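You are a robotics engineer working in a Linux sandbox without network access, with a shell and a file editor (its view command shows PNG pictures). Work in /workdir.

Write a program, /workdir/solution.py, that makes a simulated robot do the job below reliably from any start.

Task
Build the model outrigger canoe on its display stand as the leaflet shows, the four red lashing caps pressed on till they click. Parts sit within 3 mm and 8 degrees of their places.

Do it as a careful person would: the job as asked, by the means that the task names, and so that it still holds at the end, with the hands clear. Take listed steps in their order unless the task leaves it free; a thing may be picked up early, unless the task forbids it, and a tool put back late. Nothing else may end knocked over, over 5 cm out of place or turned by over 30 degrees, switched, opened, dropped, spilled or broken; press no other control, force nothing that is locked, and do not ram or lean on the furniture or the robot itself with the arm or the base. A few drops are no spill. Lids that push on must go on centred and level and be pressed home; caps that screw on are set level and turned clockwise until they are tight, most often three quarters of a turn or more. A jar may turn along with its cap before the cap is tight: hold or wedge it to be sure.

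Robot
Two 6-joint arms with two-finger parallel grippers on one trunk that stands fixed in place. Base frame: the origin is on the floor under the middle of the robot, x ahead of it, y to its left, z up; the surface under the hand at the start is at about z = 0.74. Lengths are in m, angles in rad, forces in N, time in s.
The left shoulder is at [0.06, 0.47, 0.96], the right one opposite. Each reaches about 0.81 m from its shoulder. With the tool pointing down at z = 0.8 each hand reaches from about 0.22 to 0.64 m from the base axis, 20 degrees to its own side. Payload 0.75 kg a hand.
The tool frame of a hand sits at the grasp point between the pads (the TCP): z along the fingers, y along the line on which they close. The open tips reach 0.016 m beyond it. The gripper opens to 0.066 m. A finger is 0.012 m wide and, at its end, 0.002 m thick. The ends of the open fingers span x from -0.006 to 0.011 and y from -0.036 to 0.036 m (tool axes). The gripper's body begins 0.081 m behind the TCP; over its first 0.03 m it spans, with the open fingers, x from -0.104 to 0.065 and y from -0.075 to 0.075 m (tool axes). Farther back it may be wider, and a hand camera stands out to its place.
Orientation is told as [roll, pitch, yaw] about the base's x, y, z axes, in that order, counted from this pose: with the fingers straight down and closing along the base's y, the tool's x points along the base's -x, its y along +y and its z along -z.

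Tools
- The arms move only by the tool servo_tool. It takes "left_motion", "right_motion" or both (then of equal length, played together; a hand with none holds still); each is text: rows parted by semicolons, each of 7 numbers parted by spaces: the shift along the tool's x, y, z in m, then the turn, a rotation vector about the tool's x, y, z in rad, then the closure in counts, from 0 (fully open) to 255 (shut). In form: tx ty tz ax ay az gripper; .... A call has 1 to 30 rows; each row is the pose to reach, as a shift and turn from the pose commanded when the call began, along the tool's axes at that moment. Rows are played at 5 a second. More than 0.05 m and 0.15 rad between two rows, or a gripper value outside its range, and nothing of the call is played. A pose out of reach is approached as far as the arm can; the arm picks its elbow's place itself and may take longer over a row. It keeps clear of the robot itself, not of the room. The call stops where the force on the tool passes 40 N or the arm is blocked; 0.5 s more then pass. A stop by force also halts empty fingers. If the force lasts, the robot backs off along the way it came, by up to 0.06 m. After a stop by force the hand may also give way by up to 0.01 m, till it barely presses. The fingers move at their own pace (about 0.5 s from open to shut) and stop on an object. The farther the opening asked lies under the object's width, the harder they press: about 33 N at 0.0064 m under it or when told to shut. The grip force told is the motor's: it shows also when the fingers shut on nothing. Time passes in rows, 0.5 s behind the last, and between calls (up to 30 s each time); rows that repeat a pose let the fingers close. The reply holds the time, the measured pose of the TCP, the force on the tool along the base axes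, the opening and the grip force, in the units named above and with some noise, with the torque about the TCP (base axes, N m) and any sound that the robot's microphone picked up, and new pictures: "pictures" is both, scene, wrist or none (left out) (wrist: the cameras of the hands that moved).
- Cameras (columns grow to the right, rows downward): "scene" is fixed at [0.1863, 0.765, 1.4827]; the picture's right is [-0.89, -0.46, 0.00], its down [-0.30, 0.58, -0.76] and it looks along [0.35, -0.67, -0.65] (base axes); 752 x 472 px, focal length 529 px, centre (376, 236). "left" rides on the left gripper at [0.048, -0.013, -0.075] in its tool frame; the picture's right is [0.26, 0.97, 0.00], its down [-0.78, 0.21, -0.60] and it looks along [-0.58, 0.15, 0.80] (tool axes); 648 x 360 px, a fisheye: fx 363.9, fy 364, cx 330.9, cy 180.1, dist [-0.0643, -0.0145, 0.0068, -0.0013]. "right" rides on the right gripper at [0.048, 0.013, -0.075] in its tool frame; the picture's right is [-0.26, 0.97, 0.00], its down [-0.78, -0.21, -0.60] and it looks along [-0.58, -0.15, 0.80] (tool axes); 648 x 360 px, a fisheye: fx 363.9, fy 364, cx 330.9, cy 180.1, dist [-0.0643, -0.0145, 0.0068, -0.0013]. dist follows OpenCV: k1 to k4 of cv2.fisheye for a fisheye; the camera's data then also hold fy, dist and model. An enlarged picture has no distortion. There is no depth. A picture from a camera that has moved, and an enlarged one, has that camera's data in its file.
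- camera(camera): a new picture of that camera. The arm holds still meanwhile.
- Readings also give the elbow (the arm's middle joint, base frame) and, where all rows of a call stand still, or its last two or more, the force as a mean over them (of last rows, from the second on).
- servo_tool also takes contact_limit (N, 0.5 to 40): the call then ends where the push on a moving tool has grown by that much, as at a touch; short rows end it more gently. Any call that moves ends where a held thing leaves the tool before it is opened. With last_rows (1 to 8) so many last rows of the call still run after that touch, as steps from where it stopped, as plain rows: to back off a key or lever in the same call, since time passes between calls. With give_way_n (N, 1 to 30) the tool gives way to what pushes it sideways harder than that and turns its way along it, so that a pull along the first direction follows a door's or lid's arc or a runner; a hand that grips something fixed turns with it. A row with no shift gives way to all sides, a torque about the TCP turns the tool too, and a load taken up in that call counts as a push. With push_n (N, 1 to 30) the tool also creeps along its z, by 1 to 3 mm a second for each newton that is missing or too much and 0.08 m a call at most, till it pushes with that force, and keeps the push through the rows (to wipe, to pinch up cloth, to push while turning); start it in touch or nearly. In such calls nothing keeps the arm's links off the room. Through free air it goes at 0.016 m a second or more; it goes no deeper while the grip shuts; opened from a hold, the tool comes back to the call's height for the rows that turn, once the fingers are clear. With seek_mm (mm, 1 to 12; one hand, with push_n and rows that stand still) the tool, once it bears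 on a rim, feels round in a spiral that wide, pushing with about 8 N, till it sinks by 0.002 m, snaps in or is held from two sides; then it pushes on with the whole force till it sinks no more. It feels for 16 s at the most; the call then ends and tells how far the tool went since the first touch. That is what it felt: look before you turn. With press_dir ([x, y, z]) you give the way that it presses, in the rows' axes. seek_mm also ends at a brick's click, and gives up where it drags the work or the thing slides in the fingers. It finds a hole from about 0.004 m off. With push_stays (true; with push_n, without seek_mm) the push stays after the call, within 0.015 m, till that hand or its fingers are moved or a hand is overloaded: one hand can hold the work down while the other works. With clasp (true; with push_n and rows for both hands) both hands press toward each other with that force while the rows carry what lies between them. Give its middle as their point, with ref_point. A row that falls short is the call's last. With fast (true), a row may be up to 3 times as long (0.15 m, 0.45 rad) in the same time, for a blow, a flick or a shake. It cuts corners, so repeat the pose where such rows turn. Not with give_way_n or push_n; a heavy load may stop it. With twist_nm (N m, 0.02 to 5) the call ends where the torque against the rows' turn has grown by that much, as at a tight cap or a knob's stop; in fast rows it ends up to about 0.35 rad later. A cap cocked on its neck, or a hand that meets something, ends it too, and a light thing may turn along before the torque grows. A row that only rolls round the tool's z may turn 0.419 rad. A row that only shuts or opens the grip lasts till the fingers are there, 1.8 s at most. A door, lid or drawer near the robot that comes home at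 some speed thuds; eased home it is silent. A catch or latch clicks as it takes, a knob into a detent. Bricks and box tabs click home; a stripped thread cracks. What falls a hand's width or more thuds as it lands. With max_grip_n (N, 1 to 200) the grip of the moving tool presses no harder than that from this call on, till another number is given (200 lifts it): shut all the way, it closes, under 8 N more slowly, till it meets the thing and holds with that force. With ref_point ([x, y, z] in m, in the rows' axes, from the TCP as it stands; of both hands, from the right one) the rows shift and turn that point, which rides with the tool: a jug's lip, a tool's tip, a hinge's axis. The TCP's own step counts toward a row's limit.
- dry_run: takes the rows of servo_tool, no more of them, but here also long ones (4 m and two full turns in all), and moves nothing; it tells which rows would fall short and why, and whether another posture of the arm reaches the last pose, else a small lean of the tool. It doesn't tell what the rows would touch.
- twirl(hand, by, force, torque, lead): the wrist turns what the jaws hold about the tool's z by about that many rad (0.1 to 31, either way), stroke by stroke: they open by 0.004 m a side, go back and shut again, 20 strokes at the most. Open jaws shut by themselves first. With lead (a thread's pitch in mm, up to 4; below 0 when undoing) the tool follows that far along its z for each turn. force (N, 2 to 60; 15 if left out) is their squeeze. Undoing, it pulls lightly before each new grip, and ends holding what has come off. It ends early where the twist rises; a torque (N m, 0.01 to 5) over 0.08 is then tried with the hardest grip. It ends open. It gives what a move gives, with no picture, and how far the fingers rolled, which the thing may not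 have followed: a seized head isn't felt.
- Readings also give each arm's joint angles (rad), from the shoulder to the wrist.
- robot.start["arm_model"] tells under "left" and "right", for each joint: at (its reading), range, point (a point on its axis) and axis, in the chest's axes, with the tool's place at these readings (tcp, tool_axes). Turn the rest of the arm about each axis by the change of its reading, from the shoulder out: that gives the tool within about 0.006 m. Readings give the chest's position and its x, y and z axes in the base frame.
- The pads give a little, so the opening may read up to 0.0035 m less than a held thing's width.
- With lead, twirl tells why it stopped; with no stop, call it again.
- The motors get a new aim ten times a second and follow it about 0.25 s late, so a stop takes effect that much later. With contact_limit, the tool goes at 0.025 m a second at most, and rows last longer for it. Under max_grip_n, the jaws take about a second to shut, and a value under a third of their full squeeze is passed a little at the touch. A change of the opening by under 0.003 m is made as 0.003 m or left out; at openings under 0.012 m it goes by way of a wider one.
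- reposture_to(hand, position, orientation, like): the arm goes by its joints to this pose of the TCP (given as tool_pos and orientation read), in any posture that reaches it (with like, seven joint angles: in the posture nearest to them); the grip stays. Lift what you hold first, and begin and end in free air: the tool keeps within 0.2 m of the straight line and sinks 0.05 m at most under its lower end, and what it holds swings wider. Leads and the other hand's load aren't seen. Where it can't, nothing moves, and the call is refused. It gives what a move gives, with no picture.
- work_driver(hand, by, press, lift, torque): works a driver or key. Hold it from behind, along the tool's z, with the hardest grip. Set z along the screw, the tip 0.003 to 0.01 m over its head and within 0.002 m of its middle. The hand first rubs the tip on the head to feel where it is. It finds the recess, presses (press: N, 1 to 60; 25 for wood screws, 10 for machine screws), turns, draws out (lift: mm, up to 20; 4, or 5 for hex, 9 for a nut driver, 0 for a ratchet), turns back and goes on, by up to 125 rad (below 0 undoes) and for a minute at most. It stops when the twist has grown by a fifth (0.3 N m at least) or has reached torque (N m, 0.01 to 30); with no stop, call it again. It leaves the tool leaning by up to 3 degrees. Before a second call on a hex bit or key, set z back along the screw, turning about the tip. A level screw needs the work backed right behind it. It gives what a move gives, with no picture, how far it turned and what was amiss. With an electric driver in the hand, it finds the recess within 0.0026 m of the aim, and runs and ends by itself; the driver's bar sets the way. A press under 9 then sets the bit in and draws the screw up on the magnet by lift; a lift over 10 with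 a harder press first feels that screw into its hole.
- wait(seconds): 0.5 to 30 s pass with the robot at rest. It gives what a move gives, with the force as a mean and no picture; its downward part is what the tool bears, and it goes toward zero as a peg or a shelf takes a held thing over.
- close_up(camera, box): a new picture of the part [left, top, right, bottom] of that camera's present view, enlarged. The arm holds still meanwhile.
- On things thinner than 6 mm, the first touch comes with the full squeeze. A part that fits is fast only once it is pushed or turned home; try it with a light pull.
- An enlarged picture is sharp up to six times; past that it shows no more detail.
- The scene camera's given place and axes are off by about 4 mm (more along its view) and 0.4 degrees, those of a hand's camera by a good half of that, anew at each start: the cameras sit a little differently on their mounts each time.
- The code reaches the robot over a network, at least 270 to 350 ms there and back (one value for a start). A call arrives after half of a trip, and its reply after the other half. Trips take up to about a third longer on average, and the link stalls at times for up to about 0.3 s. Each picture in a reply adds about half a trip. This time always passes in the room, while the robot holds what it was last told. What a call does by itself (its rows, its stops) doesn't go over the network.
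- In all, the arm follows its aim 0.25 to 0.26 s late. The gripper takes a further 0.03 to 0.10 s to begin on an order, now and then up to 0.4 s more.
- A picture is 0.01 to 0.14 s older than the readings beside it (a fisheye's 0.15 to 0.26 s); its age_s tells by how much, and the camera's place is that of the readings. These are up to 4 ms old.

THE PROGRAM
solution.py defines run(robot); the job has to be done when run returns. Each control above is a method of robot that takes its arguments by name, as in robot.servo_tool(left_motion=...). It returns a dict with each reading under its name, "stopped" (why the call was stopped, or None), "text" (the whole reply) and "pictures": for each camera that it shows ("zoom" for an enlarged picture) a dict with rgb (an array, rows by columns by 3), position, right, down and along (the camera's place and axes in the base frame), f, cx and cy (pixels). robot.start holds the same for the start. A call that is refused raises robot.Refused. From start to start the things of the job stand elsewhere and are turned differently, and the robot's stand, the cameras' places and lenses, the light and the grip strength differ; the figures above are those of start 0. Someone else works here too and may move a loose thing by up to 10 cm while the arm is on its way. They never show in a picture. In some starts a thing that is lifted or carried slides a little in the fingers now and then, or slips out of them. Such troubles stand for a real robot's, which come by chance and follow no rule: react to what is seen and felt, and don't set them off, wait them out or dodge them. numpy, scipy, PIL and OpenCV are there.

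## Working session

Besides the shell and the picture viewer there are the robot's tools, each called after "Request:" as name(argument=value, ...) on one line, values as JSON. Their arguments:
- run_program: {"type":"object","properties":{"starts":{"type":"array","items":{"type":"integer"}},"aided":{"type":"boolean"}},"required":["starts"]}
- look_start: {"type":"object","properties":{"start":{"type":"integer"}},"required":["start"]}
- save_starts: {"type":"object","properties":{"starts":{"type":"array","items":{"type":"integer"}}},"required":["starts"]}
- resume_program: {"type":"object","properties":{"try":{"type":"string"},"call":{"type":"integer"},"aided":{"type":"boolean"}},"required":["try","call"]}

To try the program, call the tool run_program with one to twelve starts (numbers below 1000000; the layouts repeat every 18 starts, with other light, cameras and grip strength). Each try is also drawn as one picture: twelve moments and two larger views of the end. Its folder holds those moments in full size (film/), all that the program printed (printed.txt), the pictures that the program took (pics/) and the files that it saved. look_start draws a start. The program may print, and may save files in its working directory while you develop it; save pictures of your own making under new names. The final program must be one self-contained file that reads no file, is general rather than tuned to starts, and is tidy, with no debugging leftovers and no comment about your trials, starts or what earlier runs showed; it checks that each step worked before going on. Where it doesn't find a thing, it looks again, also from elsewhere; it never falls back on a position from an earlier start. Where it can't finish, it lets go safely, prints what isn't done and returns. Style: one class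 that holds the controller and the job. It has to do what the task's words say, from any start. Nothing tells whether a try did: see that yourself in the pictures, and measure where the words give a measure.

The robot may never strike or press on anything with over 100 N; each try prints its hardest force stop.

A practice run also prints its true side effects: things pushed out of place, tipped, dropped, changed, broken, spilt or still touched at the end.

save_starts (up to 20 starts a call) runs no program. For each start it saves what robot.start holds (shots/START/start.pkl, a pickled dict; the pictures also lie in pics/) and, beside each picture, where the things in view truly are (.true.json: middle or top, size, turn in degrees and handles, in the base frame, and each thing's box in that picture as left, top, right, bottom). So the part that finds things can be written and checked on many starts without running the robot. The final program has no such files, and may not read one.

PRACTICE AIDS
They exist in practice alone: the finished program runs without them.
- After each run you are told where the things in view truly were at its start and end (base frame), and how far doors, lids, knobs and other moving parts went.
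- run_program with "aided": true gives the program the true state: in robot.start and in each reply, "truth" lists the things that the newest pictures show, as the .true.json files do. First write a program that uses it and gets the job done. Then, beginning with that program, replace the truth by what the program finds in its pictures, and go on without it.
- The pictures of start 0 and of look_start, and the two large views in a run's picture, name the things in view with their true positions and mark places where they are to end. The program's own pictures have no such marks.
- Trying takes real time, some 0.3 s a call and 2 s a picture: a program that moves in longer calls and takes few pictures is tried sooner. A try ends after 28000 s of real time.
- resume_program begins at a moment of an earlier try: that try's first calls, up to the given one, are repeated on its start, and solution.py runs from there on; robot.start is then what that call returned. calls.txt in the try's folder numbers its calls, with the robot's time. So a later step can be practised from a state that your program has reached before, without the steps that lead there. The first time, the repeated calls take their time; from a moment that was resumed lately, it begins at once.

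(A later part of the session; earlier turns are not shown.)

```bash
cd /workdir && cat src/fit.py
```

```text
from seek import *

SUBSETS = [list(joints) for count in range(6) for joints in itertools.combinations((0, 2, 3, 4, 5), count)]
# While the shoulder goes down, the elbow is aimed a little the same way, so that their friction does not add up to a force stop.
ELBOW_ALONG = np.eye(6)[2] * 0.5e-3
# A push of this many newtons or more is given as a short shove, since the robot stops it if it lasts.
FIRM = 26
PUSHES = (6, 9, 12, 15, 18, 21, 24, 28, 32, 37, 42, 48)


class Fit(Seek):
    # -------------------------------------------------------------- fitting a part

    def rel(self, step):
        d = untwist(inverse(self.goal(step)) @ self.pose(step.thing))
        return np.r_[d[:3] * 1e3, np.degrees(d[3:])].round(1)

    def misses(self, step):
        """How far each of a part's joints is from being home."""
        return apply(inverse(self.goal(step)) @ self.pose(step.thing), step.points) - step.points

    def height(self, step):
        return self.misses(step)[:, 2].max()

    def above(self, step, height):
        """The tool's pose that has the held part this high over its place."""
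        return self.goal(step) @ frame(p=Z * height) @ inverse(step.thing.T)

    def watch(self, step, hand, across=()):
        """Brings the other hand's camera to see the joints from another side; gives the way it then looks."""
        other, T = OTHER[hand], self.above(step, 0)
        skin = step.thing.form.skin[cKDTree(step.points).query(step.thing.form.skin)[0] < 0.014]
        points = np.concatenate([*[apply(shifted(self.goal(step), Z * (step.depth + z)), step.points) for z in (0, 0.003, 0.006, 0.01)],
                                 apply(self.pose(step.thing), thinned(skin, 8 * len(step.points)))])
        busy = np.concatenate([self.arm_cloud(hand, self.solve(hand, shifted(T, Z * z)), 0.03, self.load(hand)) for z in (0, 0.05)])
        own = unit(points.mean(0) - (T @ self.arms[hand].camera.T)[:3, 3])
        self.peer(other, points, (0.2, 0.36), busy=busy, across=[own, *across], without=[step.thing])
        return unit(points.mean(0) - self.pose(self.arms[other].camera)[:3, 3])

    def unseen(self, step, hand):
        return self.arms[hand].load is step.thing and self.blind(step, hand, step.thing.T, self.opening(hand))

    def inspect(self, step, hand):
        """Fits a part and those that hold it to both hands' pictures; gives the scores, a row for each picture."""
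        things = [step.thing, *{id(host): host.thing for host in step.hosts}.values()]
        fingers = self.fingers(self.arms[hand]) if self.arms[hand].load else []
        points = np.concatenate([apply(self.pose(step.thing), step.points), apply(shifted(self.goal(step), Z * step.depth), step.points)])
        scores = np.full((2, len(things)), np.nan)
        for row, side, first in zip(scores, (hand, OTHER[hand]), (int(self.unseen(step, hand)), 0)):
            row[first:] = self.look(self.arms[side].camera, things[first:] + fingers, points, 0.035)[:len(things) - first]
        self.note("  insp", *scores.round(2), "rel", self.rel(step), (apply(step.thing.T, step.points[0]) * 1e3).round(1))
        return scores

    def make_sure(self, step, hand, thorough=False):
        """Inspects a part, after a search in pictures of the whole of it if that is asked for or the inspection leaves a doubt."""
        if not thorough:
            scores = self.inspect(step, hand)
            if not (scores[:, 0] < FAIR).any():
                return scores
        whole = self.regain(step.thing, [self.arms[side].camera for side in (hand, OTHER[hand])])
        if thorough or whole.any():
            scores = self.inspect(step, hand)
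        scores[:, 0] = np.where(whole > GOOD, whole, scores[:, 0])
        return scores

    def stir(self, step, shift, turn):
        """Allows for the stand and the parts that hold this one having been nudged."""
        self.loosen(self.the("stand"), [0.7 * shift, 0.7 * shift, 0], [0, 0, 0.7 * turn])
        for host in step.hosts:
            self.loosen(host.thing, np.array([0.7, 0.7, 0.3]) * shift, np.array([0.3, 0.3, 0.7]) * turn)

    def hover_turn(self, step, hand):
        """Chooses which way round a symmetric part goes in."""
        thing, points, width = step.thing, self.cloud(), self.arms[hand].grasp.width
        turns = KINDS[thing.kind].turns
        tools = self.goal(step) @ turns @ inverse(thing.T)
        costs = self.awkwardness(hand, tools, width, step.depth + 0.02) + [min(9, self.tightness(hand, T, width, points)) for T in tools]
        if costs.min() >= 9 and self.clearance(hand, self.solve(hand, tools[costs.argmin()]), points, width + 4 * MM) < 0 or np.isinf(costs.min()):
            self.set_aside(hand)
            raise Setback("the %s can't go in as it is held" % thing.kind)
        self.rename(thing, inverse(turns[costs.argmin()]))

    def present(self, step, hand, views):
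        """Brings the held part over its place, and has the other hand's camera see it there from so many sides."""
        rays, good, shown = [], 0, np.nan
        for _ in range(3 + views):
            if not good:
                self.hover_turn(step, hand)
                self.carry(hand, shifted(self.goal(step), Z * (step.depth + 0.02)))
                self.loosen_grip(hand)
                self.stir(step, 0.4, 0.002)
            rays = [*[0.6 * ray for ray in rays], self.watch(step, hand, rays)]
            scores = self.make_sure(step, hand, not good and step.thing.form.radius > LONG)
            if (scores[:, 1:] < POOR).all():
                self.stir(step, 5, 0.03)
                scores = self.make_sure(step, hand)
            if (scores[:, 1:] < POOR).all():
                self.doubt(step.hosts)
                self.lose(self.the("stand"), "the stand is not where it was")
            good = good + 1 if scores[1, 0] > FAIR and not (scores < POOR).any() and angle(self.tool(hand), self.above(step, 0)) < 0.15 else 0
            shown = np.fmax(shown, np.fmax(*scores[:, 1:]))
            if good == views:
                return
        if (shown < POOR).any():
            self.doubt(step.hosts)
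            raise Setback("what is to hold the %s is not in its place" % step.kind)
        if not (scores[:, 0] > FAIR).any():
            self.set_aside(hand)
            raise Setback("the %s can't be made out in the hand" % step.kind)

    @staticmethod
    def doubt(steps):
        """Marks parts that have been put in place as needing another look."""
        for step in steps:
            step.suspect |= step.done and step.kind != "stand"

    def to_go(self, hand, T, point):
        """The twist (at a point of the tool, base axes) that takes the tool to T, and its change per joint."""
        W = self.tool(hand)
        miss = np.r_[apply(T, point) - apply(W, point), untwist(T @ inverse(W))[3:]]
        return miss, adjoint(shifted(W, -apply(W, point))) @ jacobian(hand, self.joints(hand))

    def trim(self, hand, T, point, tilt, spin):
        """Turns as few joints as will do, till a dip by the shoulder alone would take a point of the tool to where it is at T."""
        weights = 1 / np.array([0.5 * MM, 0.5 * MM, 1, tilt, tilt, spin])
        for _ in range(10):
            miss, J = self.to_go(hand, T, point)
            dip = J[:, 1] / J[2, 1]
            miss, J = (miss - dip * miss[2]) * weights, (J - np.outer(dip, J[2])) * weights[:, None]
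            ways = np.zeros((len(SUBSETS), 6))
            for way, joints in zip(ways[1:], SUBSETS[1:]):
                way[joints] = np.linalg.lstsq(J[:, joints], miss, rcond=None)[0]
            costs = ((miss - ways @ J.T) ** 2).sum(1) + 0.35 * (ways != 0) @ ((J * JITTER) ** 2).sum(0) + ((ways / 0.06) ** 2).sum(1)
            if norm(miss) < 1.1 or costs.argmin() == 0:
                break
            self.inch(hand, ways[costs.argmin()])
            if self.to_go(hand, T, point)[0][2] > -1.7 * MM:
                self.slide(hand, shifted(T, Z * 0.0055), 0.05)
        self.note("  trimmed", _, miss.round(1), round(self.to_go(hand, T, point)[0][2] * -1e3, 1))

    def dip(self, hand, T, point):
        arm, q, (miss, J) = self.arms[hand], self.joints(hand), self.to_go(hand, T, point)
        way = np.eye(6)[1] * miss[2] / J[2, 1]
        self.send(hand, [tool_at(hand, q + way - self.lag(arm, q, np.sign(way) + ELBOW_ALONG))])

    def wiggle(self, step, hand, height, radius):
        T, centre = self.above(step, height), apply(self.pose(step.thing), step.points.mean(0))
        sway = 8 * radius * (len(step.points) > 1)
        path = [frame(rotation(Z * sway * math.sin(2.3 * a)), centre + radius * np.array([math.cos(a), math.sin(a), 0])) @ shifted(T, -centre)
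                for a in np.arange(9) * np.pi / 4]
        self.play(hand, [self.solve(hand, W) for W in (*path, T)], 0.05, learn=False)

    def sunk_to(self, step, hand):
        """How high the held part is over its place; beyond the cradles it can tip the boat instead of going in, which only pictures show."""
        memory = self.remember()
        if step.hosts[0].kind == "hull" and abs(step.T[0, 3]) > 0.1:
            hull = step.hosts[0]
            cradle = self.pose(hull.thing) @ frame(p=hull.points[int(step.T[0, 3] > 0)])
            self.loosen(hull.thing, 0.3, [0.004, 0.025, 0.004], cradle)
            self.loosen(step.thing, 0.3, [0.003, 0.008, 0.003], self.pads(hand))
            self.inspect(step, hand)
        height = self.height(step)
        self.restore(memory)
        return height

    def draw_out(self, step, hand):
        """Lifts the held part out of its joints; if it takes along what holds it, it is put back and let go."""
        start, joints = self.tool(hand), apply(self.goal(step), step.points)
        for lift in np.arange(6 * MM, step.depth + 5 * MM - self.height(step), 6 * MM)[:4 * (step.hosts[0].kind != "stand")]:
            self.slide(hand, shifted(start, Z * lift), 0.04, learn=False)
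            memory = self.remember()
            for host, joint in zip(step.hosts, joints):
                self.loosen(host.thing, np.array([0.2, 0.2, 0.6]) * lift / MM, np.array([4, 4, 1]) * lift, frame(p=joint))
            self.inspect(step, hand)
            risen = (apply(self.goal(step), step.points) - joints)[:, 2].max()
            self.restore(memory)
            self.note("  drawn", round(lift * 1e3), round(risen * 1e3, 1))
            if risen > max(3 * MM, 0.4 * lift):
                self.slide(hand, start, 0.03, learn=False)
                self.release(hand, self.the("stand"))
                raise Setback("the %s is fast in its joints" % step.kind)
        self.slide(hand, shifted(self.tool(hand), Z * max(step.depth + 0.014 - self.height(step), 0)), 0.04, learn=False)

    def take_aim(self, step, hand):
        spin = 0.5 * MM / max(norm(step.points[0] - step.points[-1]) / 2, 0.02)
        self.trim(hand, self.above(step, step.depth - 0.5 * MM), apply(step.thing.T, step.points.mean(0)), 0.015, spin)

    def hop(self, step, hand, height):
        """Aims anew a joint that only the other hand's camera sees: the height at which it seems to touch tells how far from that camera it is."""
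        W, pad = self.pose(step.thing), apply(self.tool(hand), PAD)
        joint = apply(W, step.points[0])
        ray = unit(joint - self.pose(self.arms[OTHER[hand]].camera)[:3, 3])
        felt = joint + ray * np.clip((step.depth - height) / ray[2], -7 * MM, 7 * MM)
        R = swing(unit(joint - pad), unit(felt - pad))
        self.note("  hop", ray.round(2), ((felt - joint) * 1e3).round(1))
        step.thing.T = inverse(self.tool(hand)) @ frame(R, felt - R @ joint) @ W
        self.slide(hand, shifted(self.tool(hand), Z * 8 * MM), 0.04, learn=False)
        self.slide(hand, self.above(step, step.depth + 4.5 * MM), 0.05)
        self.take_aim(step, hand)

    def lower(self, step, hand, radii, hops=0):
        """Lowers the held part into its joints, circling with these radii where it sticks on their rims; tells whether it got home."""
        aim = min(step.depth, self.height(step)) - 3.5 * MM
        self.dip(hand, self.above(step, aim), apply(step.thing.T, step.points.mean(0)))
        while True:
            height = self.sunk_to(step, hand)
            self.note("  down", round(aim * 1e3, 1), self.rel(step), round(height * 1e3, 1))
            if height < 1.1 * MM:
                return True
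            if height - aim > 2.8 * MM:
                if hops and 1.1 * MM < abs(height - step.depth + 0.3 * MM) < 5 * MM:
                    self.hop(step, hand, height)
                    return self.lower(step, hand, radii, hops - 1)
                for radius in radii if height > step.depth - 3 * MM else (1, 1.8, 2.6):
                    self.wiggle(step, hand, height - 3 * MM, radius * MM)
                    aim = self.sunk_to(step, hand)
                    self.note("  wiggle", radius, self.rel(step), round(aim * 1e3, 1))
                    if aim < max(height - 1.7 * MM, 1.1 * MM):
                        break
                else:
                    return height < 2 * MM
                if aim < 1.1 * MM:
                    return True
            if aim < -2.4 * MM:
                return height < 2 * MM
            aim = max(aim - 4 * MM, -2.5 * MM)
            self.slide(hand, self.above(step, aim), 0.03, learn=False)

    def insert(self, step, hand, attempt):
        """Aims the held part at its joints and lowers it; tells whether it is home."""
        grasp, heard, wary = self.arms[hand].grasp, self.clicks, attempt < 2
        for height in (0.009, 0.0045):
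            self.slide(hand, self.above(step, step.depth + height), 0.05)
        scores = self.make_sure(step, hand)
        if (scores[:, 0] < POOR).all() or wary and (scores[1] < POOR).any():
            return False
        self.take_aim(step, hand)
        radii = () if wary and norm(grasp.point - step.points.mean(0)) > 0.035 else (1, 1.8, 2.6)[:attempt + 1]
        home = self.lower(step, hand, radii, 2 * self.unseen(step, hand))
        self.loosen_grip(hand)
        self.stir(step, 0.4, 0.002)
        scores = self.make_sure(step, hand)
        if wary and self.doubtful(step, scores) and self.height(step) < step.depth - 3 * MM and self.clicks == heard:
            self.watch(step, hand, [0.6 * unit(self.middle(step.thing) - self.pose(self.arms[OTHER[hand]].camera)[:3, 3])])
            self.loosen_grip(hand)
            scores = self.make_sure(step, hand, True)
        if 1.6 * MM < self.height(step) < step.depth - 3 * MM:
            home = self.lower(step, hand, ())
        elif self.height(step) > 1.6 * MM:
            home = False
        step.clicked = self.clicks > heard
        return step.clicked or not (wary and self.doubtful(step, scores)) and (home or self.sunk_to(step, hand) < 0.27 * step.depth)

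    def doubtful(self, step, scores):
        return (scores[1, 1:] < POOR).all() or norm(self.misses(step)[:, :2], axis=1).max() > 3.2 * MM

    def fit(self, step, hand):
        """Fits the held part; as long as it doesn't go in, it is lifted and looked at afresh."""
        arm = self.arms[hand]
        for _ in range(3):
            self.present(step, hand, 1 + (step.attempts > 0 or self.unseen(step, hand)))
            step.attempts += 1
            if self.insert(step, hand, step.attempts - 1):
                return
            self.draw_out(step, hand)
            self.stir(step, 1, 0.004)
            self.covariance[arm.wobble_at, arm.wobble_at] += np.diag(WOBBLE) ** 2
        step.failures.append((hand, inverse(step.thing.T)))
        self.doubt(step.hosts)
        raise Setback("the %s did not go in" % step.kind)

    def in_place(self, step):
        """Tells whether a part sits home; one that is down in its joints can't truly be beside them."""
        goal, W, misses = self.goal(step), self.pose(step.thing), self.misses(step)
        turns = KINDS[step.kind].turns
        turned = min(angle(goal @ turn, W) for turn in turns) if len(turns) <= 2 else math.acos(min(1, goal[:3, 2] @ W[:3, 2]))
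        return step.clicked or misses[:, 2].max() < 2.4 * MM and norm(misses, axis=1).max() < 4 * MM and turned < 0.125

    def shows(self, step, hand):
        """Tells whether both hands' pictures show a part that has been left on the stand."""
        joint = frame(p=apply(self.pose(step.thing), step.points.mean(0)))
        self.loosen(step.thing, [0.7, 0.7, 1.5], 0.035 if len(step.points) == 1 else 0.015, joint)
        self.stir(step, 0.4, 0.002)
        return (self.make_sure(step, hand, step.thing.form.radius > LONG and len(step.points) == 1)[:, 0] > FAIR).any()

    def carries(self, step):
        """Tells whether other parts have been put on a step's part."""
        return any(host is step and other.thing and other.thing.parent is self.the("stand") for other in self.steps for host in other.hosts)

    def rock(self):
        """Allows for the canoe as a whole having shifted in its cradles."""
        J, keel = np.zeros((len(self.covariance), 6)), self.goal(self.steps[2])
        for thing in self.things:
            if thing.parent is self.the("stand") and thing.kind != "paddle":
                J[thing.at] = adjoint(inverse(self.pose(thing)) @ keel)
        self.covariance += J @ spread([1.5, 1, 1.5], [0.03, 0.01, 0.015]) @ J.T

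    def reconsider(self, step):
        """Takes a close look with the free hands at a part that has been left in its place, from other sides if need be."""
        points, seen = np.array([self.middle(step.thing), *apply(self.pose(step.thing), step.points)]), []
        low = [0.8 * Z] * (step.kind in BOATS)
        if low and self.carries(step):
            self.rock()
        for _ in range(3):
            rays = []
            for hand in sorted(self.free_hands(), key=lambda hand: norm(SHOULDER[hand] - points[0])):
                self.peer(hand, points, np.add((0.18, 0.34), step.thing.form.radius / 2), across=rays + low, unlike=seen, without=[step.thing])
                rays.append(unit(points[0] - self.pose(self.arms[hand].camera)[:3, 3]))
            if self.shows(step, hand):
                return
            seen = [0.6 * ray for ray in rays]
        self.lose(step.thing, "the %s has left its place" % step.kind, fallen=True)

    def haul(self, hand, T):
        """Takes the tool to T against a light drag, by aiming beyond it; gives how far beyond."""
        beyond = 0 * Z
        for _ in range(6):
            self.slide(hand, shifted(T, beyond), 0.03, learn=False)
            miss = (apply(T, PAD) - apply(self.tool(hand), PAD)) * [1, 1, 0]
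            self.note("   haul", (beyond * 1e3).round(1), ((apply(T, PAD) - apply(self.tool(hand), PAD)) * 1e3).round(1))
            if norm(miss) < 0.7 * MM:
                break
            beyond = np.clip(beyond + 0.7 * miss, -0.01, 0.01)
        return beyond

    def reseat(self, step):
        """Sets the float or the hull back into its cradles with all that is on it, holding it by itself or by one of its caps.

        The float is lifted for that; the hull is slid, since its weight could pull a cap off.
        """
        handles = [other.thing for other in self.steps if other is step or other.kind == "cap" and other.done and other.hosts[0] is step]
        home, options = self.goal(step) @ inverse(self.pose(step.thing)), []
        for thing, hand in itertools.product(handles, HANDS):
            costs, turns = self.stances(thing.kind, self.pose(thing), hand, self.cloud([thing]), 0.01)
            way, best = apply(home, self.middle(thing)) - self.middle(thing), costs.argmin()
            options.append(Record(cost=costs[best] - norm(way) / (2 * MM), thing=thing, hand=hand, way=way, grasp=best, turn=turns[best]))
        hold, memory, clicks = min(options, key=lambda option: option.cost), self.remember(), self.clicks
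        self.note("reseat", step.kind, self.rel(step), [(o.thing.kind, o.hand, round(o.cost, 1)) for o in options], (hold.way * 1e3).round(1))
        if np.isinf(hold.cost):
            raise Setback("no way to take hold of the %s" % step.kind)
        spec, hand, lift = KINDS[hold.thing.kind], hold.hand, max(MM - hold.way[2], 6 * MM * (step.kind == "float"))
        try:
            self.rename(hold.thing, spec.turns[hold.turn])
            self.pick(hold.thing, hand, spec.grasps[hold.grasp])
            T = shifted(self.tool(hand), hold.way)
            for along in np.array([0, 1, -1, 2, -2]) * MM:
                over = shifted(T, self.goal(step)[:3, 0] * along)
                beyond = self.haul(hand, shifted(over, Z * lift))
                self.slide(hand, shifted(over, beyond - Z * 2 * MM), 0.02, learn=False)
                self.note("  set", along, ((apply(self.tool(hand), PAD) - apply(over, PAD)) * 1e3).round(1))
                if (apply(self.tool(hand), PAD) - apply(over, PAD))[2] < 1.5 * MM or self.clicks < clicks:
                    break
        finally:
            self.restore(memory)
            hold.thing.step.clicked &= self.clicks >= clicks
            if self.arms[hand].load:
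                self.open_and_leave(hand)

    def face(self, thing, views):
        """Finds which way the tiki looks, from up to so many sides."""
        yaws, scores, rays = np.radians(np.arange(0, 360, 3)), 0, []
        drawn = ~thing.form.edges[:, 3].any(1)
        marks = Record(**{**vars(thing.form), "edges": thing.form.edges[drawn], "sharp": thing.form.sharp[drawn]})
        for i in range(views):
            middle = self.middle(thing)
            hand = HANDS[int(middle[1] < 0) ^ (i % 2 and abs(middle[1]) < 0.2)]
            self.retire(OTHER[hand])
            if not self.peer(hand, middle + np.outer([-0.01, 0.015], Z), (0.13, 0.26), across=[0.8 * Z], unlike=rays, without=[thing]):
                continue
            camera = self.arms[hand].camera
            rays.append(unit((middle - self.pose(camera)[:3, 3]) * [1, 1, 0]))
            view = self.photograph(camera, apply(self.pose(thing), thing.form.corners))
            self.match(view, [thing])
            T, covers = inverse(self.pose(camera)) @ self.pose(thing), [cover[1:] for cover in self.covers(view) if cover[0] is not thing]
            lines = [outline(view, marks, T @ placed(yaw=yaw), covers, 400) for yaw in yaws]
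            gain = view.f * MM / T[2, 3]
            scores = scores + np.array([(closeness(view, line.pixels, line.normals, 1.5 + 0.4 * gain) - 0.35).sum() * 4 / gain for line in lines])
            self.note("  face", hand, rays[-1], round(scores.max()), scores.argmax() * 3, round(np.roll(scores, -scores.argmax())[8:-8].max()))
            if scores.max() > 20 + max(0, np.roll(scores, -scores.argmax())[8:-8].max()):
                self.rename(thing, placed(yaw=yaws[scores.argmax()]))
                self.loosen(thing, 0.2, [0.003, 0.003, 0.04])
                self.match(view, [thing])
                return True
        return False

    def pressing_poses(self, caps):
        """A pose for each hand on its cap, such that the two keep clear of each other."""
        tops = {hand: apply(self.pose(cap), Z * 0.016) for hand, cap in caps.items()}
        points, pairs = self.cloud(), []
        for cost, T in itertools.islice(self.poke_poses("left", tops["left"], points), 25):
            busy = np.concatenate([self.arm_cloud("left", self.solve("left", shifted(T, Z * z)), 0.03) for z in (-0.01, 0.03)])
            for more, W in itertools.islice(self.poke_poses("right", tops["right"], points), 25):
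                if self.clearance("right", self.solve("right", W), busy, 0.02) > 0.025:
                    pairs.append((cost + more, {"left": T, "right": W}))
                    break
            if len(pairs) > 5:
                break
        if not pairs:
            raise Setback("no room to press the caps")
        return min(pairs, key=lambda pair: pair[0])[1]

    def lean_on(self, hand, q, force, aside=0):
        """Pushes down, and with the force aside, near the posture q, by aiming each joint beyond it as its share of the push demands."""
        arm, shoulder = self.arms[hand], np.eye(6)[1]
        q = np.where(shoulder, np.maximum(self.joints(hand), q), q)
        push = (aside - force * Z) @ self.frames(hand, q)[-1][:3, :3]
        aim = q + jacobian(hand, q + arm.offset).T @ np.r_[push, np.cross(TIP, push)] / STIFFNESS - self.lag(arm, q, shoulder + ELBOW_ALONG)
        self.send(hand, [between(self.aim(hand), tool_at(hand, aim), share) for share in ((0.5, 1, 1) if force < FIRM else (1, 1, 1))])

    def press(self, steps, clicks):
        """Presses the two caps on the hull or on the float till so many clicks have been heard in all.

        While one hand presses, the other bears on its cap just enough to keep the boat from tipping.
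        """
        steps = dict(zip(HANDS, sorted(steps, key=lambda step: -self.middle(step.thing)[1])))
        poses = self.pressing_poses({hand: step.thing for hand, step in steps.items()})
        self.make_room("left", [poses["left"], shifted(poses["left"], Z * 0.03)])
        for hand, step in steps.items():
            arm, T = self.arms[hand], inverse(self.pose(step.thing)) @ poses[hand]
            self.travel(hand, shifted(poses[hand], Z * 0.025), 0)
            for height in (0.01, 0.005):
                self.stir(step, 0.5, 0.002)
                self.look(arm.camera, [step.thing, step.hosts[0].thing, *self.fingers(arm)], self.middle(step.thing), 0.04)
                poses[hand] = self.pose(step.thing) @ T
                self.slide(hand, shifted(poses[hand], Z * height), 0.05)
        for hand in HANDS:
            self.trim(hand, poses[hand], TIP, 0.04, 0.1)
        for hand in HANDS:
            self.dip(hand, poses[hand], TIP)
        touch, heights = {hand: self.joints(hand) for hand in HANDS}, {hand: [self.tool(hand)[2, 3]] for hand in HANDS}

        def bear(hand, force, stiffness=0):
            """A cap that is drawn aside tilts and doesn't click, so the hand pushes back by so many N for each mm that it has drifted."""
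            heard, drift = self.clicks, self.to_go(hand, poses[hand], TIP)[0][:3] * [1, 1, 0]
            with contextlib.suppress(Setback):
                self.lean_on(hand, touch[hand], force, drift * min(stiffness / MM, 0.3 * abs(force) / (norm(drift) + 1e-9)))
            for side in HANDS:
                heights[side] = [*heights[side][-2:], self.tool(side)[2, 3]]
            for _ in range(heard, self.clicks):
                steps[min(HANDS, key=lambda side: (steps[side].clicked, heights[side][-1] - heights[side][0]))].clicked = True
            miss = self.to_go(hand, poses[hand], TIP)[0][:3]
            self.note("  press", hand, force, (miss * -1e3).round(1), self.reading[hand + "_contact_force"])
            if norm([*miss[:2], max(miss[2], 0)]) > 7 * MM:
                raise Setback("the %s hand slid off its cap" % hand)

        try:
            for again, hand in itertools.product((False, True), HANDS):
                for i, force in enumerate(PUSHES):
                    if self.clicks >= clicks or steps[hand].clicked and not again:
                        break
                    if i % 3 == 0 or force > FIRM:
                        bear(OTHER[hand], 3 + 0.3 * min(force, 36))
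                    bear(hand, force, (0.6, 1.5)[i % 2])
                    if force > FIRM or steps[hand].clicked and not again:
                        bear(hand, 7)
        finally:
            for force, hand in itertools.product((3, -3), HANDS):
                self.lean_on(hand, touch[hand], force)
            for hand in HANDS:
                self.slide(hand, shifted(poses[hand], Z * 0.03))
        if self.clicks < clicks:
            raise Setback("a cap has not clicked")
```

```bash
cd /workdir && sed -n 1,83p src/kit.py; grep -n "def stand_shape" -A22 src/shapes.py; grep -n "def paddle_shape" -A10 src/shapes.py
```

```text
from body import *

# ------------------------------------------------------------------ the kit


def site(point, closing, up, width, most=120, turns=1, spins=False):
    """The grasps at a point of a part: the pads close along closing, and the tool leans from -up about that line.

    A part that is held by a round shaft spins easily in the fingers.
    """
    grasps = []
    for lean, flip, turn in itertools.product(np.radians(np.arange(-most, most + 1, 12)), (1, -1), range(turns)):
        spin = rotation(up * np.pi * turn / turns)
        y, z = spin @ unit(np.array(closing)) * flip, spin @ rotation(unit(np.array(closing)) * lean) @ -up
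        R = np.c_[np.cross(y, z), y, z]
        grasps.append(Record(T=frame(R, np.array(point) * MM - R @ PAD), point=np.array(point) * MM, width=width * MM, spins=spins))
    return grasps


def edgewise(point, closing, width):
    """The grasps on the edges of a flat part, which are the only ones while it lies on a face."""
    return [grasp for side in (-1, 1) for grasp in site(point, closing, side * Y, width, 60)]


def rest(form, weight_at, down):
    """The pose on a table, with its weight over the origin, of a shape that lies on the face its weight bears on along down."""
    faces = ConvexHull(form.corners).equations
    heights = -faces[:, :3] @ weight_at - faces[:, 3]
    face = np.argmax(faces[:, :3] @ down / heights)
    R = swing(faces[face, :3], -Z)
    return frame(R, Z * heights[face] - R @ weight_at)


def kind(form, turns, weight_at, downs, *sites):
    """A kind of part: its shape, the turns about z that leave it alike, its centre of mass, how it can lie and its grasps."""
    grasps = [grasp for grasps in sites for grasp in grasps
              if min(gripper_gap(hand, apply(inverse(grasp.T), form.skin), grasp.width + 6 * MM) for hand in HANDS) > 0]
    turns, weight_at = np.array([placed(yaw=2 * np.pi * i / turns) for i in range(turns)]), np.array(weight_at) * MM
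    return Record(form=form, turns=turns, weight_at=weight_at, grasps=grasps, rests=[rest(form, weight_at, down) for down in downs],
                  gaps={}, tools=np.array([turns @ grasp.T for grasp in grasps]), widths=np.array([[grasp.width] for grasp in grasps]))


def sail_sites(top, heights):
    widths = np.interp([*heights, 37], [15, top], [10.8, 5.6])
    return [site((0, 0, z), Y, Z, width, turns=4 if z == 37 else 1, spins=True) for z, width in zip([*heights, 37], widths)]


KINDS = {
    "stand": kind(stand_shape(), 1, (0, 0, 7), [-Z], *[site((s * x, y, 24), Y, Z, width, 48) for s in (-1, 1) for x, y, width in ((50, -61, 37), (60, 55, 56.4))]),
    "float": kind(float_shape(), 2, (0, 0, 11), [-Z, Y], *[site((x, 0, 9), Y, Z, 20.6, 72) for x in (0, 24)]),
    "hull": kind(hull_shape(), 2, (0, 0, 20), [-Z, Y], *[site((x, 0, 25), Y, Z, 45.5, 60) for x in (0, 23)]),
    "seat": kind(seat_shape(), 2, (0, 0, 12), [-Z, X, Z], *[site((0, y, 14), X, Z, 14, 180) for y in (0, 20.5)], site((0, 0, 16.5), Y, Z, 51.8, 180)),
    "boom": kind(boom_shape(), 2, (0, 0, 4.5), [-Z, X, unit(Z + X * 0.9)], *[site((0, y, 6), X, Z, 14.2, 180) for y in (0, 28, 52)]),
    "cap": kind(cap_shape(), 24, (0, 0, 7.3), [-Z, Z, X], site((0, 0, 9.5), Y, Z, 15.6, 180)),
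    "platform": kind(platform_shape(), 2, (0, 0, 4), [-Z, unit(Z + Y * 0.4)], *[site((x, 0, 6), Y, Z, 46, 72) for x in (0, 20, 60)]),
    "tiki": kind(tiki_shape(), 1, (0, 0, 24), [-Z, X, Y, -X, -Y], site((0, 0, 35), Y, Z, 21.6, 96, 8), site((0, 0, 9), Y, Z, 20.2, 120, 2)),
    "drum": kind(drum_shape(), 24, (0, 0, 16), [-Z, Z, X], site((0, 0, 19), Y, Z, 24.4, 180)),
    "prow": kind(prow_shape(), 1, (-20, 0, 9), [Y, -Y, -Z], *[site((x, 0, z), Y, Z, 11.6) for x, z in ((-6, 8), (-28, 12), (-52, 22))],
                 edgewise((-24, 0, 10.5), (0.27, 0, 0.96), 13.5), edgewise((-42, 0, 16), (0.45, 0, 0.89), 11.5)),
    "stern": kind(stern_shape(), 1, (15, 0, 26), [Y, -Y], *[site((x, 0, z), Y, Z, 11.6) for x, z in ((8, 14), (20, 36), (26, 62))],
                  edgewise((21, 0, 38), (0.96, 0, -0.27), 17)),
    "paddle": kind(paddle_shape(), 2, (0, 0, 70), [Y], site((0, 0, 88), Y, Z, 4.2), site((0, 0, 50), Y, Z, 6.4, turns=4, spins=True)),
    "large_sail": kind(large_sail_shape(), 1, (25, 0, 125), [Y, -Y], *sail_sites(230, (75, 125, 195))),
    "small_sail": kind(small_sail_shape(), 1, (17, 0, 100), [Y, -Y], *sail_sites(170, (72, 102, 137))),
    "paddle_rack": kind(paddle_rack_shape(), 2, (0, 0, 2), [-Z]),
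    "post_rack": kind(post_rack_shape(), 2, (0, 0, 2), [-Z]),
    "sail_rack": kind(sail_rack_shape(), 2, (0, 0, 2), [-Z]),
    "rail": kind(rail_shape(), 2, (0, 0, 2), [-Z]),
}


# The flat tops that a part may lie on: half their length, half their width and their height.
TOPS = {"stand": np.array([150, 87.5, 12]) * MM, "rail": np.array([4.7, 61.2, 4.4]) * MM,
        **{name: KINDS[name].form.corners.max(0) for name in KINDS if name.endswith("rack")}}
# The parts that come in racks: the rack, how far from its middle the slots are, how high the part's origin is and how it leans.
SLOTS = {"large_sail": ("sail_rack", 66, 4, 0.05), "small_sail": ("sail_rack", 66, 4, 0.05), "paddle": ("paddle_rack", 40.3, 4, 0),
         "stern": ("post_rack", 75, 19.3, 0.035), "prow": ("post_rack", 75, 19.3, -0.06)}
# The order in which things are looked for: large ones first, so that they can't be taken for small ones.
KIT = ("stand", "hull", "float", "post_rack", "sail_rack", "paddle_rack", "large_sail", "small_sail", "stern", "paddle", "paddle", "platform",
       "boom", "boom", "rail", "prow", "drum", "tiki", "seat", "seat", "seat", "cap", "cap", "cap", "cap")
LARGE = KIT.index("stern")
# The parts that lie in the stand's cradles.
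BOATS = ("float", "hull")
4:def stand_shape():
5-    board, thick = 12, 3.8
6-    pieces = [box(-150, 150, -175 / 2, 175 / 2, 0, board, "blue")]
7-    for s in (-1, 1):
8-        for x, y, outer, low, high, bed, top in ((60, 55.0, 28.2, 20.5, 23.6, 24.8, 34.0), (50, -61.5, 18.5, 10.1, 18.0, 25.2, 35.1)):
9-            x0, x1 = s * x - thick, s * x + thick
10-            pieces.append(box(x0, x1, y - outer, y + outer, board, bed, "dark"))
11-            pieces += [loft([oblong(x0, x1, y + k * low, y + k * outer, bed), oblong(x0, x1, y + k * high, y + k * outer, top)], "dark") for k in (-1, 1)]
12-        x, y, radius, top = s * 128.3, -5.3, 9.3, 30.3
13-        pieces += [lathe(x, y, [(radius, board), (radius, top)]), mark(circle(x, y, top, 4.0))]
14-    return shape(*pieces)
15-
16-
17-def hull_shape():
18-    deck, beam, well, notch = 39.4, 23.4, (68.7, 14.3), 7.2
19-    stations = [(70, beam, 0), (110, 21.8, 0), (140, 19.4, 1.1), (165, 16.2, 4.8), (185, 13.0, 14.7), (205, 7.3, 25.5)]
20-    pieces = [boat(stations, [(0.64, 0), (0.89, 0.29), (1, 1)], deck, "rust"), mark(oblong(-well[0], well[0], -well[1], well[1], deck))]
21-    for (x, a, b), s in itertools.product(((128, 4.5, 4.5), (178, 7.1, 3.6)), (-1, 1)):
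22-        pieces.append(mark(oblong(s * x - a, s * x + a, -b, b, deck)))
23-    pieces += [peg(x, 3.0, deck, 59, "pale") for x in (-85, 85)]
24-    for x, j, k in itertools.product((-46, 0, 46), (-1, 1), (-1, 1)):
25-        pieces.append(mark([(x + j * notch, k * well[1], deck), (x + j * notch, k * beam, deck)], closed=False))
26-    return shape(*pieces, cuts=[(x - 7, x + 7, -30, 30, 38, 42) for x in (-46, 0, 46)])
92:def paddle_shape():
93-    radius, blade = 3.2, [(3.8, 62.0), (10.8, 80.5), (9.9, 97.5), (4.2, 108.2)]
94-    outline = [*blade, (0, 110), *[(-x, z) for x, z in blade[::-1]]]
95-    return shape(lathe(0, 0, [(radius - 1, 0), (radius, 1.5), (radius, 68)], "orange"), slab(outline, 2.1, "orange"))
96-
97-
98-def sail_shape(top, notch, spar, tone):
99-    foot, thick, thin = 15.2, 5.4, 2.8
100-    cloth = [(3, spar[0][1]), *notch, *spar[:0:-1]]
101-    return shape(loft([oblong(-w, w, -w, w, z) for w, z in ((2.8, 0), (4, 1.5), (4, foot))], "dark"),
102-                 lathe(0, 0, [(thick, foot), (thin, top)], "dark"), tube(spar, 1.6, "dark"),
```

```bash
cd /workdir && for r in runs/057_start* runs/050_start*; do echo $r; awk '/----- 20 /{f=1} f' $r/log.txt | grep -A3 "recheck hull" | grep "insp\|REGAIN" | cut -c1-150 | tail -2;  awk '/----- 20 /{f=1} f' $r/log.txt | grep "review paddle\|review prow\|review stern" | cut -c1-120; done 2>&1 | head -120
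```

```text
runs/057_start76
[1093 1889s]   insp [0.83 0.76] [0.8  0.59] rel [ 0.4  0.2 -0.4 -0.6 -0.1 -0.2] [-59.6  55.1  20.7]
[1097 1903s]   insp [0.79 0.6 ] [0.68 0.61] rel [ 0.4 -0.2 -0.5 -1.5  0.3 -0.1] [-49.6 -61.3  21. ]
[1113 1912s] review stern 0.62 [ 2.6  0.9  0.2 -0.4  3.2 -0.3]
[1114 1912s] review paddle 0.6 [ 1.5  0.8 -1.5  0.6 -3.4  0.3]
[1115 1912s] review paddle 0.64 [-0.4 -0.3 -1.7  0.1 -0.1  0.1]
[1123 1931s] review prow 0.69 [-1.   0.7 -0.2  0.1 -3.7  0.1]
runs/057_start79
[1252 2326s]   insp [0.84 0.59] [0.8  0.65] rel [-0.6 -0.2 -0.5  0.  -0.1 -0.7] [-60.5  55.3  20.7]
[1256 2337s]   insp [0.78 0.64] [0.71 0.57] rel [-0.5 -0.5 -0.4 -1.5  0.  -0.2] [-50.5 -61.5  20.9]
[1272 2346s] review stern 0.66 [ 2.2 -0.   0.3  0.2  4.  -0.1]
[1273 2346s] review paddle 0.61 [ 1.   0.1 -1.8 -0.4  0.1 -0.3]
[1274 2346s] review paddle 0.61 [ 0.3 -0.1 -0.6 -0.  -0.5 -0. ]
[1280 2367s] review prow 0.8 [-0.3  0.4  0.1  0.2 -3.7 -0.1]
runs/057_start82
[987 1749s]   insp [0.79 0.7 ] [0.78 0.62] rel [ 0.3 -0.9 -0.4 -0.1  0.1 -0.7] [-59.7  54.6  21. ]
[991 1756s]   insp [0.79 0.67] [0.73 0.55] rel [-0.3 -0.7 -0.1 -1.6 -0.2 -0.6] [-50.3 -61.4  21.1]
[1007 1764s] review stern 0.7 [ 1.8  0.3 -0.8  0.1  1.3 -0. ]
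[1008 1764s] review paddle 0.65 [ 0.8 -0.3 -1.4 -0.   0.1 -0.1]
[1009 1764s] review paddle 0.64 [-1.4 -0.6 -0.8 -1.6  4.3 -0.3]
[1015 1786s] review prow 0.75 [-1.  -0.1  1.   0.5 -3.1  0.1]
runs/057_start84
[1193 2200s]   insp [0.82 0.63] [0.77 0.65] rel [-0.1 -0.8 -0.5 -0.8  0.1  0.6] [-60.1  53.3  21. ]
[1197 2214s]   insp [0.75 0.59] [0.74 0.59] rel [ 0.5 -0.7 -0.3 -1.3  0.1  0.1] [-49.5 -62.   21. ]
[1213 2222s] review stern 0.61 [ 1.5 -0.8  0.8  0.4 -0.1 -0.7]
[1214 2222s] review paddle 0.66 [ 0.4  0.6 -1.5 -0.1 -0.7 -0.1]
[1215 2222s] review paddle 0.66 [-0.3 -0.8 -1.1  0.3  0.   0.7]
[1224 2243s] review prow 0.75 [-1.5  0.1 -0.5  0.7 -3.8 -0.2]
runs/057_start86
[1065 1920s]   insp [0.83 0.7 ] [0.78 0.62] rel [-0.2  0.1 -0.6 -0.6 -0.1  0.5] [-60.2  54.4  20.5]
[1069 1924s]   insp [0.76 0.64] [0.76 0.58] rel [-0.5 -0.5  0.  -0.7 -0.3  0.4] [-50.5 -62.1  21.1]
[1085 1933s] review stern 0.69 [2.4 1.5 0.4 0.5 3.3 1.2]
[1086 1933s] review paddle 0.6 [ 0.1 -0.3 -2.1 -0.   0.2  0. ]
[1087 1933s] review paddle 0.65 [-0.4 -0.3 -1.5 -0.3  0.4  0.4]
[1094 1955s] review prow 0.72 [ 0.2 -0.5  0.6  1.2 -3.7  0. ]
runs/057_start88
[973 1706s]   insp [0.84 0.68] [0.64 0.66] rel [-0.6  0.1 -1.1 -1.1 -0.1  0.8] [-60.6  54.   20.1]
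[977 1712s]   insp [0.78 0.59] [0.72 0.61] rel [ 0.3 -0.4  0.3 -2.   0.   0.3] [-49.7 -61.9  21.6]
[993 1722s] review prow 0.71 [-0.1 -0.5  1.2  1.4 -3.4 -0.2]
[994 1722s] review stern 0.73 [ 2.1  0.7 -0.2  0.2  4.1  0.1]
[995 1722s] review paddle 0.67 [ 1.3 -0.4 -1.1  0.  -0.6 -0.1]
[996 1722s] review paddle 0.64 [-0.6 -1.1 -1.6 -2.8  3.7  1.4]
runs/057_start90
[1032 1863s]   insp [0.82 0.67] [0.78 0.61] rel [ 0.4 -1.1 -0.9 -0.  -0.2 -1.2] [-59.6  54.9  20.1]
[1036 1872s]   insp [0.82 0.6 ] [0.72 0.59] rel [-0.6 -0.2 -0.3 -0.9 -0.4 -0.8] [-50.6 -60.8  20.6]
[1052 1881s] review stern 0.61 [ 2.1 -0.2  1.1  0.3  2.9 -0.5]
[1053 1881s] review paddle 0.7 [ 0.1  0.1 -1.5 -0.1 -0.1  0.2]
[1054 1881s] review paddle 0.61 [-0.7 -0.8 -1.8 -0.1 -0.2 -0.5]
[1061 1903s] review prow 0.66 [-0.8 -0.9  0.6  0.5 -4.4  0.1]
runs/057_start95
[1404 2598s]   insp [0.64 0.65] [0.82 0.67] rel [-0.3  2.7 -0.7  0.3  0.  -0.1] [-60.3  57.5  20.6]
[1408 2605s]   insp [0.81 0.61] [0.73 0.51] rel [ 0.1 -0.1 -0.3 -1.1 -0.   0.2] [-49.9 -61.5  20.9]
[1424 2613s] review prow 0.65 [ 0.9 -5.1  2.6 -0.3 -3.9  1.2]
[1425 2613s] review paddle nan [ 0.2  0.4 -0.7 -0.3 -0.3 -0.4]
[1426 2613s] review paddle 0.57 [-0.3  0.1 -1.2 -0.   5.  -0.9]
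[1434 2636s] review stern 0.74 [ 2.7  0.6  0.8 -0.3  3.   0. ]
[1435 2636s] review paddle 0.7 [ 0.5  0.6 -0.8 -0.6 -0.4 -0.6]
[1440 2650s] review prow 0.75 [-1.3 -1.1  1.5  0.5 -3.1  0.3]
runs/050_start74
[1136 2096s]   insp [0.8 0.7] [0.77 0.61] rel [ 0.6 -0.3 -1.3 -1.  -0.  -0.3]
[1140 2103s]   insp [0.82 0.59] [0.76 0.57] rel [-0.5 -0.7 -0.4 -1.7 -0.2  0. ]
[1081 1994s] review stern 0.66 [ 2.9  0.8  1.7  0.1  2.1 -0.6]
[1082 1994s] review paddle 0.59 [ 0.5  0.1 -0.9 -0.1 -0.  -0.1]
[1083 1994s] review paddle 0.74 [-0.1  0.5 -1.1  0.8 -2.  -2.1]
[1094 2017s] review prow 0.72 [-0.4  0.1  0.2  0.5 -3.7 -0. ]
[1117 2048s] review stern 0.59 [ 2.6  0.5  0.1  0.2  2.6 -0.2]
[1118 2048s] review paddle 0.63 [ 0.5  0.  -0.9 -0.5 -0.2  0.2]
[1119 2048s] review paddle 0.66 [ 0.3 -0.1 -1.1  0.6 -2.3 -2.1]
[1126 2068s] review prow nan [-0.6 -0.2  0.   0.6 -3.6 -0.1]
[1131 2080s] review prow 0.78 [ 0.4 -0.4 -0.2 -0.1 -3.3  0. ]
[1155 2111s] review stern 0.67 [ 2.7  1.4 -0.8 -0.   2.8  0.3]
[1156 2111s] review paddle 0.6 [ 0.6 -0.1 -1.  -0.2 -0.1  0.3]
[1157 2111s] review paddle 0.65 [ 0.2 -0.6 -0.9  0.4 -2.4 -1.8]
[1164 2130s] review prow nan [ 0.1 -0.6  0.2 -0.1 -3.2  0. ]
[1168 2141s] review prow 0.81 [ 0.  -0.9 -0.3 -0.7 -3.  -0. ]
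runs/050_start75
[1123 2155s]   insp [0.79 0.66] [0.78 0.61] rel [-0.6 -1.2 -0.7  0.3  0.1 -0.4]
[1127 2162s]   insp [0.73 0.59] [0.81 0.55] rel [-0.8 -0.8 -0.8 -1.5  0.3 -0.4]
[1143 2172s] review prow 0.69 [-0.6 -0.5  1.3  0.6 -3.5  0.1]
[1144 2172s] review stern 0.75 [ 2.4 -0.3  0.4 -0.   2.2 -0.6]
[1145 2172s] review paddle 0.68 [ 1.5  0.3 -1.7  0.4  0.  -0.9]
[1146 2172s] review paddle 0.64 [-0.4  0.3 -0.2  0.5  0.4  0.4]
runs/050_start78
[1204 2160s]   insp [0.8  0.65] [0.75 0.68] rel [-0.1 -0.1 -1.   0.5 -0.  -0.3]
[1208 2169s]   insp [0.79 0.66] [0.67 0.56] rel [-0.4 -0.8 -0.4 -1.8  0.2 -0.2]
[1224 2178s] review prow nan [-0.4  0.4  1.3  0.7 -3.2 -0.2]
[1225 2178s] review stern 0.74 [ 2.6  0.2  0.4  0.5  3.2 -0.3]
[1226 2178s] review paddle 0.67 [ 0.7  0.  -1.2 -0.2 -0.2  0.8]
[1227 2178s] review paddle 0.65 [-0.5 -0.3 -0.5 -0.1  0.4  0.5]
[1234 2198s] review prow 0.63 [-0.6  0.2  0.3  1.1 -3.4  0.5]
runs/050_start80
[1225 2149s]   insp [0.82 0.76] [0.72 0.61] rel [-0.   0.  -0.9 -0.1  0.2 -0. ]
[1229 2154s]   insp [0.73 0.56] [0.67 0.57] rel [ 0.3 -1.  -0.7 -1.   0.2 -0.1]
[1245 2162s] review stern nan [ 2.5 -0.5  1.  -0.2  0.8  0.4]
[1246 2162s] review paddle nan [ 1.3 -0.2 -1.5 -0.  -0.2 -0.6]
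[1247 2162s] review paddle 0.67 [-0.1 -1.  -1.2  0.2  0.3 -2. ]
[1255 2183s] review prow 0.71 [-0.  -0.4  0.2  0.4 -3.1  0.1]
[1256 2183s] review stern 0.72 [ 3.  -0.3  0.9 -0.5  2.8  0. ]
[1257 2183s] review paddle 0.67 [ 0.3 -0.  -1.2 -1.3 -3.9 -0.5]
runs/050_start87
[1223 2258s]   insp [0.82 0.53] [0.79 0.58] rel [-0.4  1.3 -0.8 -0.5 -0.   0.6]
[1227 2264s]   insp [0.77 0.59] [0.71 0.55] rel [ 0.3 -0.1 -0.1 -1.3 -0.3  0.1]
[1243 2272s] review stern 0.63 [ 2.3  0.8  0.   0.4  2.9 -0. ]
[1244 2272s] review paddle 0.64 [ 1.1  0.  -1.5  0.4 -0.4  0.2]
[1245 2272s] review paddle 0.63 [-1.  -0.7 -1.1 -0.1 -0.1 -0.3]
[1251 2292s] review prow 0.78 [-0.6  0.6 -0.9 -0.2 -2.6  0.2]
runs/050_start89
[1107 2077s]   insp [0.74 0.67] [0.71 0.7 ] rel [ 0.3  2.4 -1.7  0.1 -0.2 -1.3]
[1143 2130s] review stern 0.56 [ 4.3  1.3  0.1  0.6  2.8 -1.3]
[1144 2130s] review paddle nan [ 0.6 -0.4 -1.3  0.1  0.1 -0.2]
[1145 2130s] review paddle 0.73 [-0.8  1.  -0.5  4.2  1.8  0.6]
[1152 2151s] review prow 0.74 [-0.2  0.6 -0.1 -0.1 -3.8  0.4]
[1153 2151s] review paddle 0.65 [ 0.7 -0.5 -1.1 -0.1  0.1  0. ]
runs/050_start91
[1504 2576s]   REGAIN hull [0.74 0.69] [0.74 0.71] [-1.  -0.9  1.7 27.1 13.5 15.5]
[1506 2576s]   insp [0.6  0.47] [0.76 0.68] rel [-0.7 -0.8 -0.6 -0.2  0.1  0.5]
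[1526 2595s] review stern 0.62 [ 2.   0.6 -0.3 -0.1  3.6 -0.2]
[1527 2595s] review paddle 0.64 [ 0.7 -0.3 -1.5 -0.4  0.2  0.1]
[1528 2595s] review paddle 0.62 [-0.6 -1.  -1.3 -0.6  0.4 -1.2]
[1534 2615s] review prow 0.82 [-0.8  2.2 -1.6  1.2 -3.6 -0.5]
```

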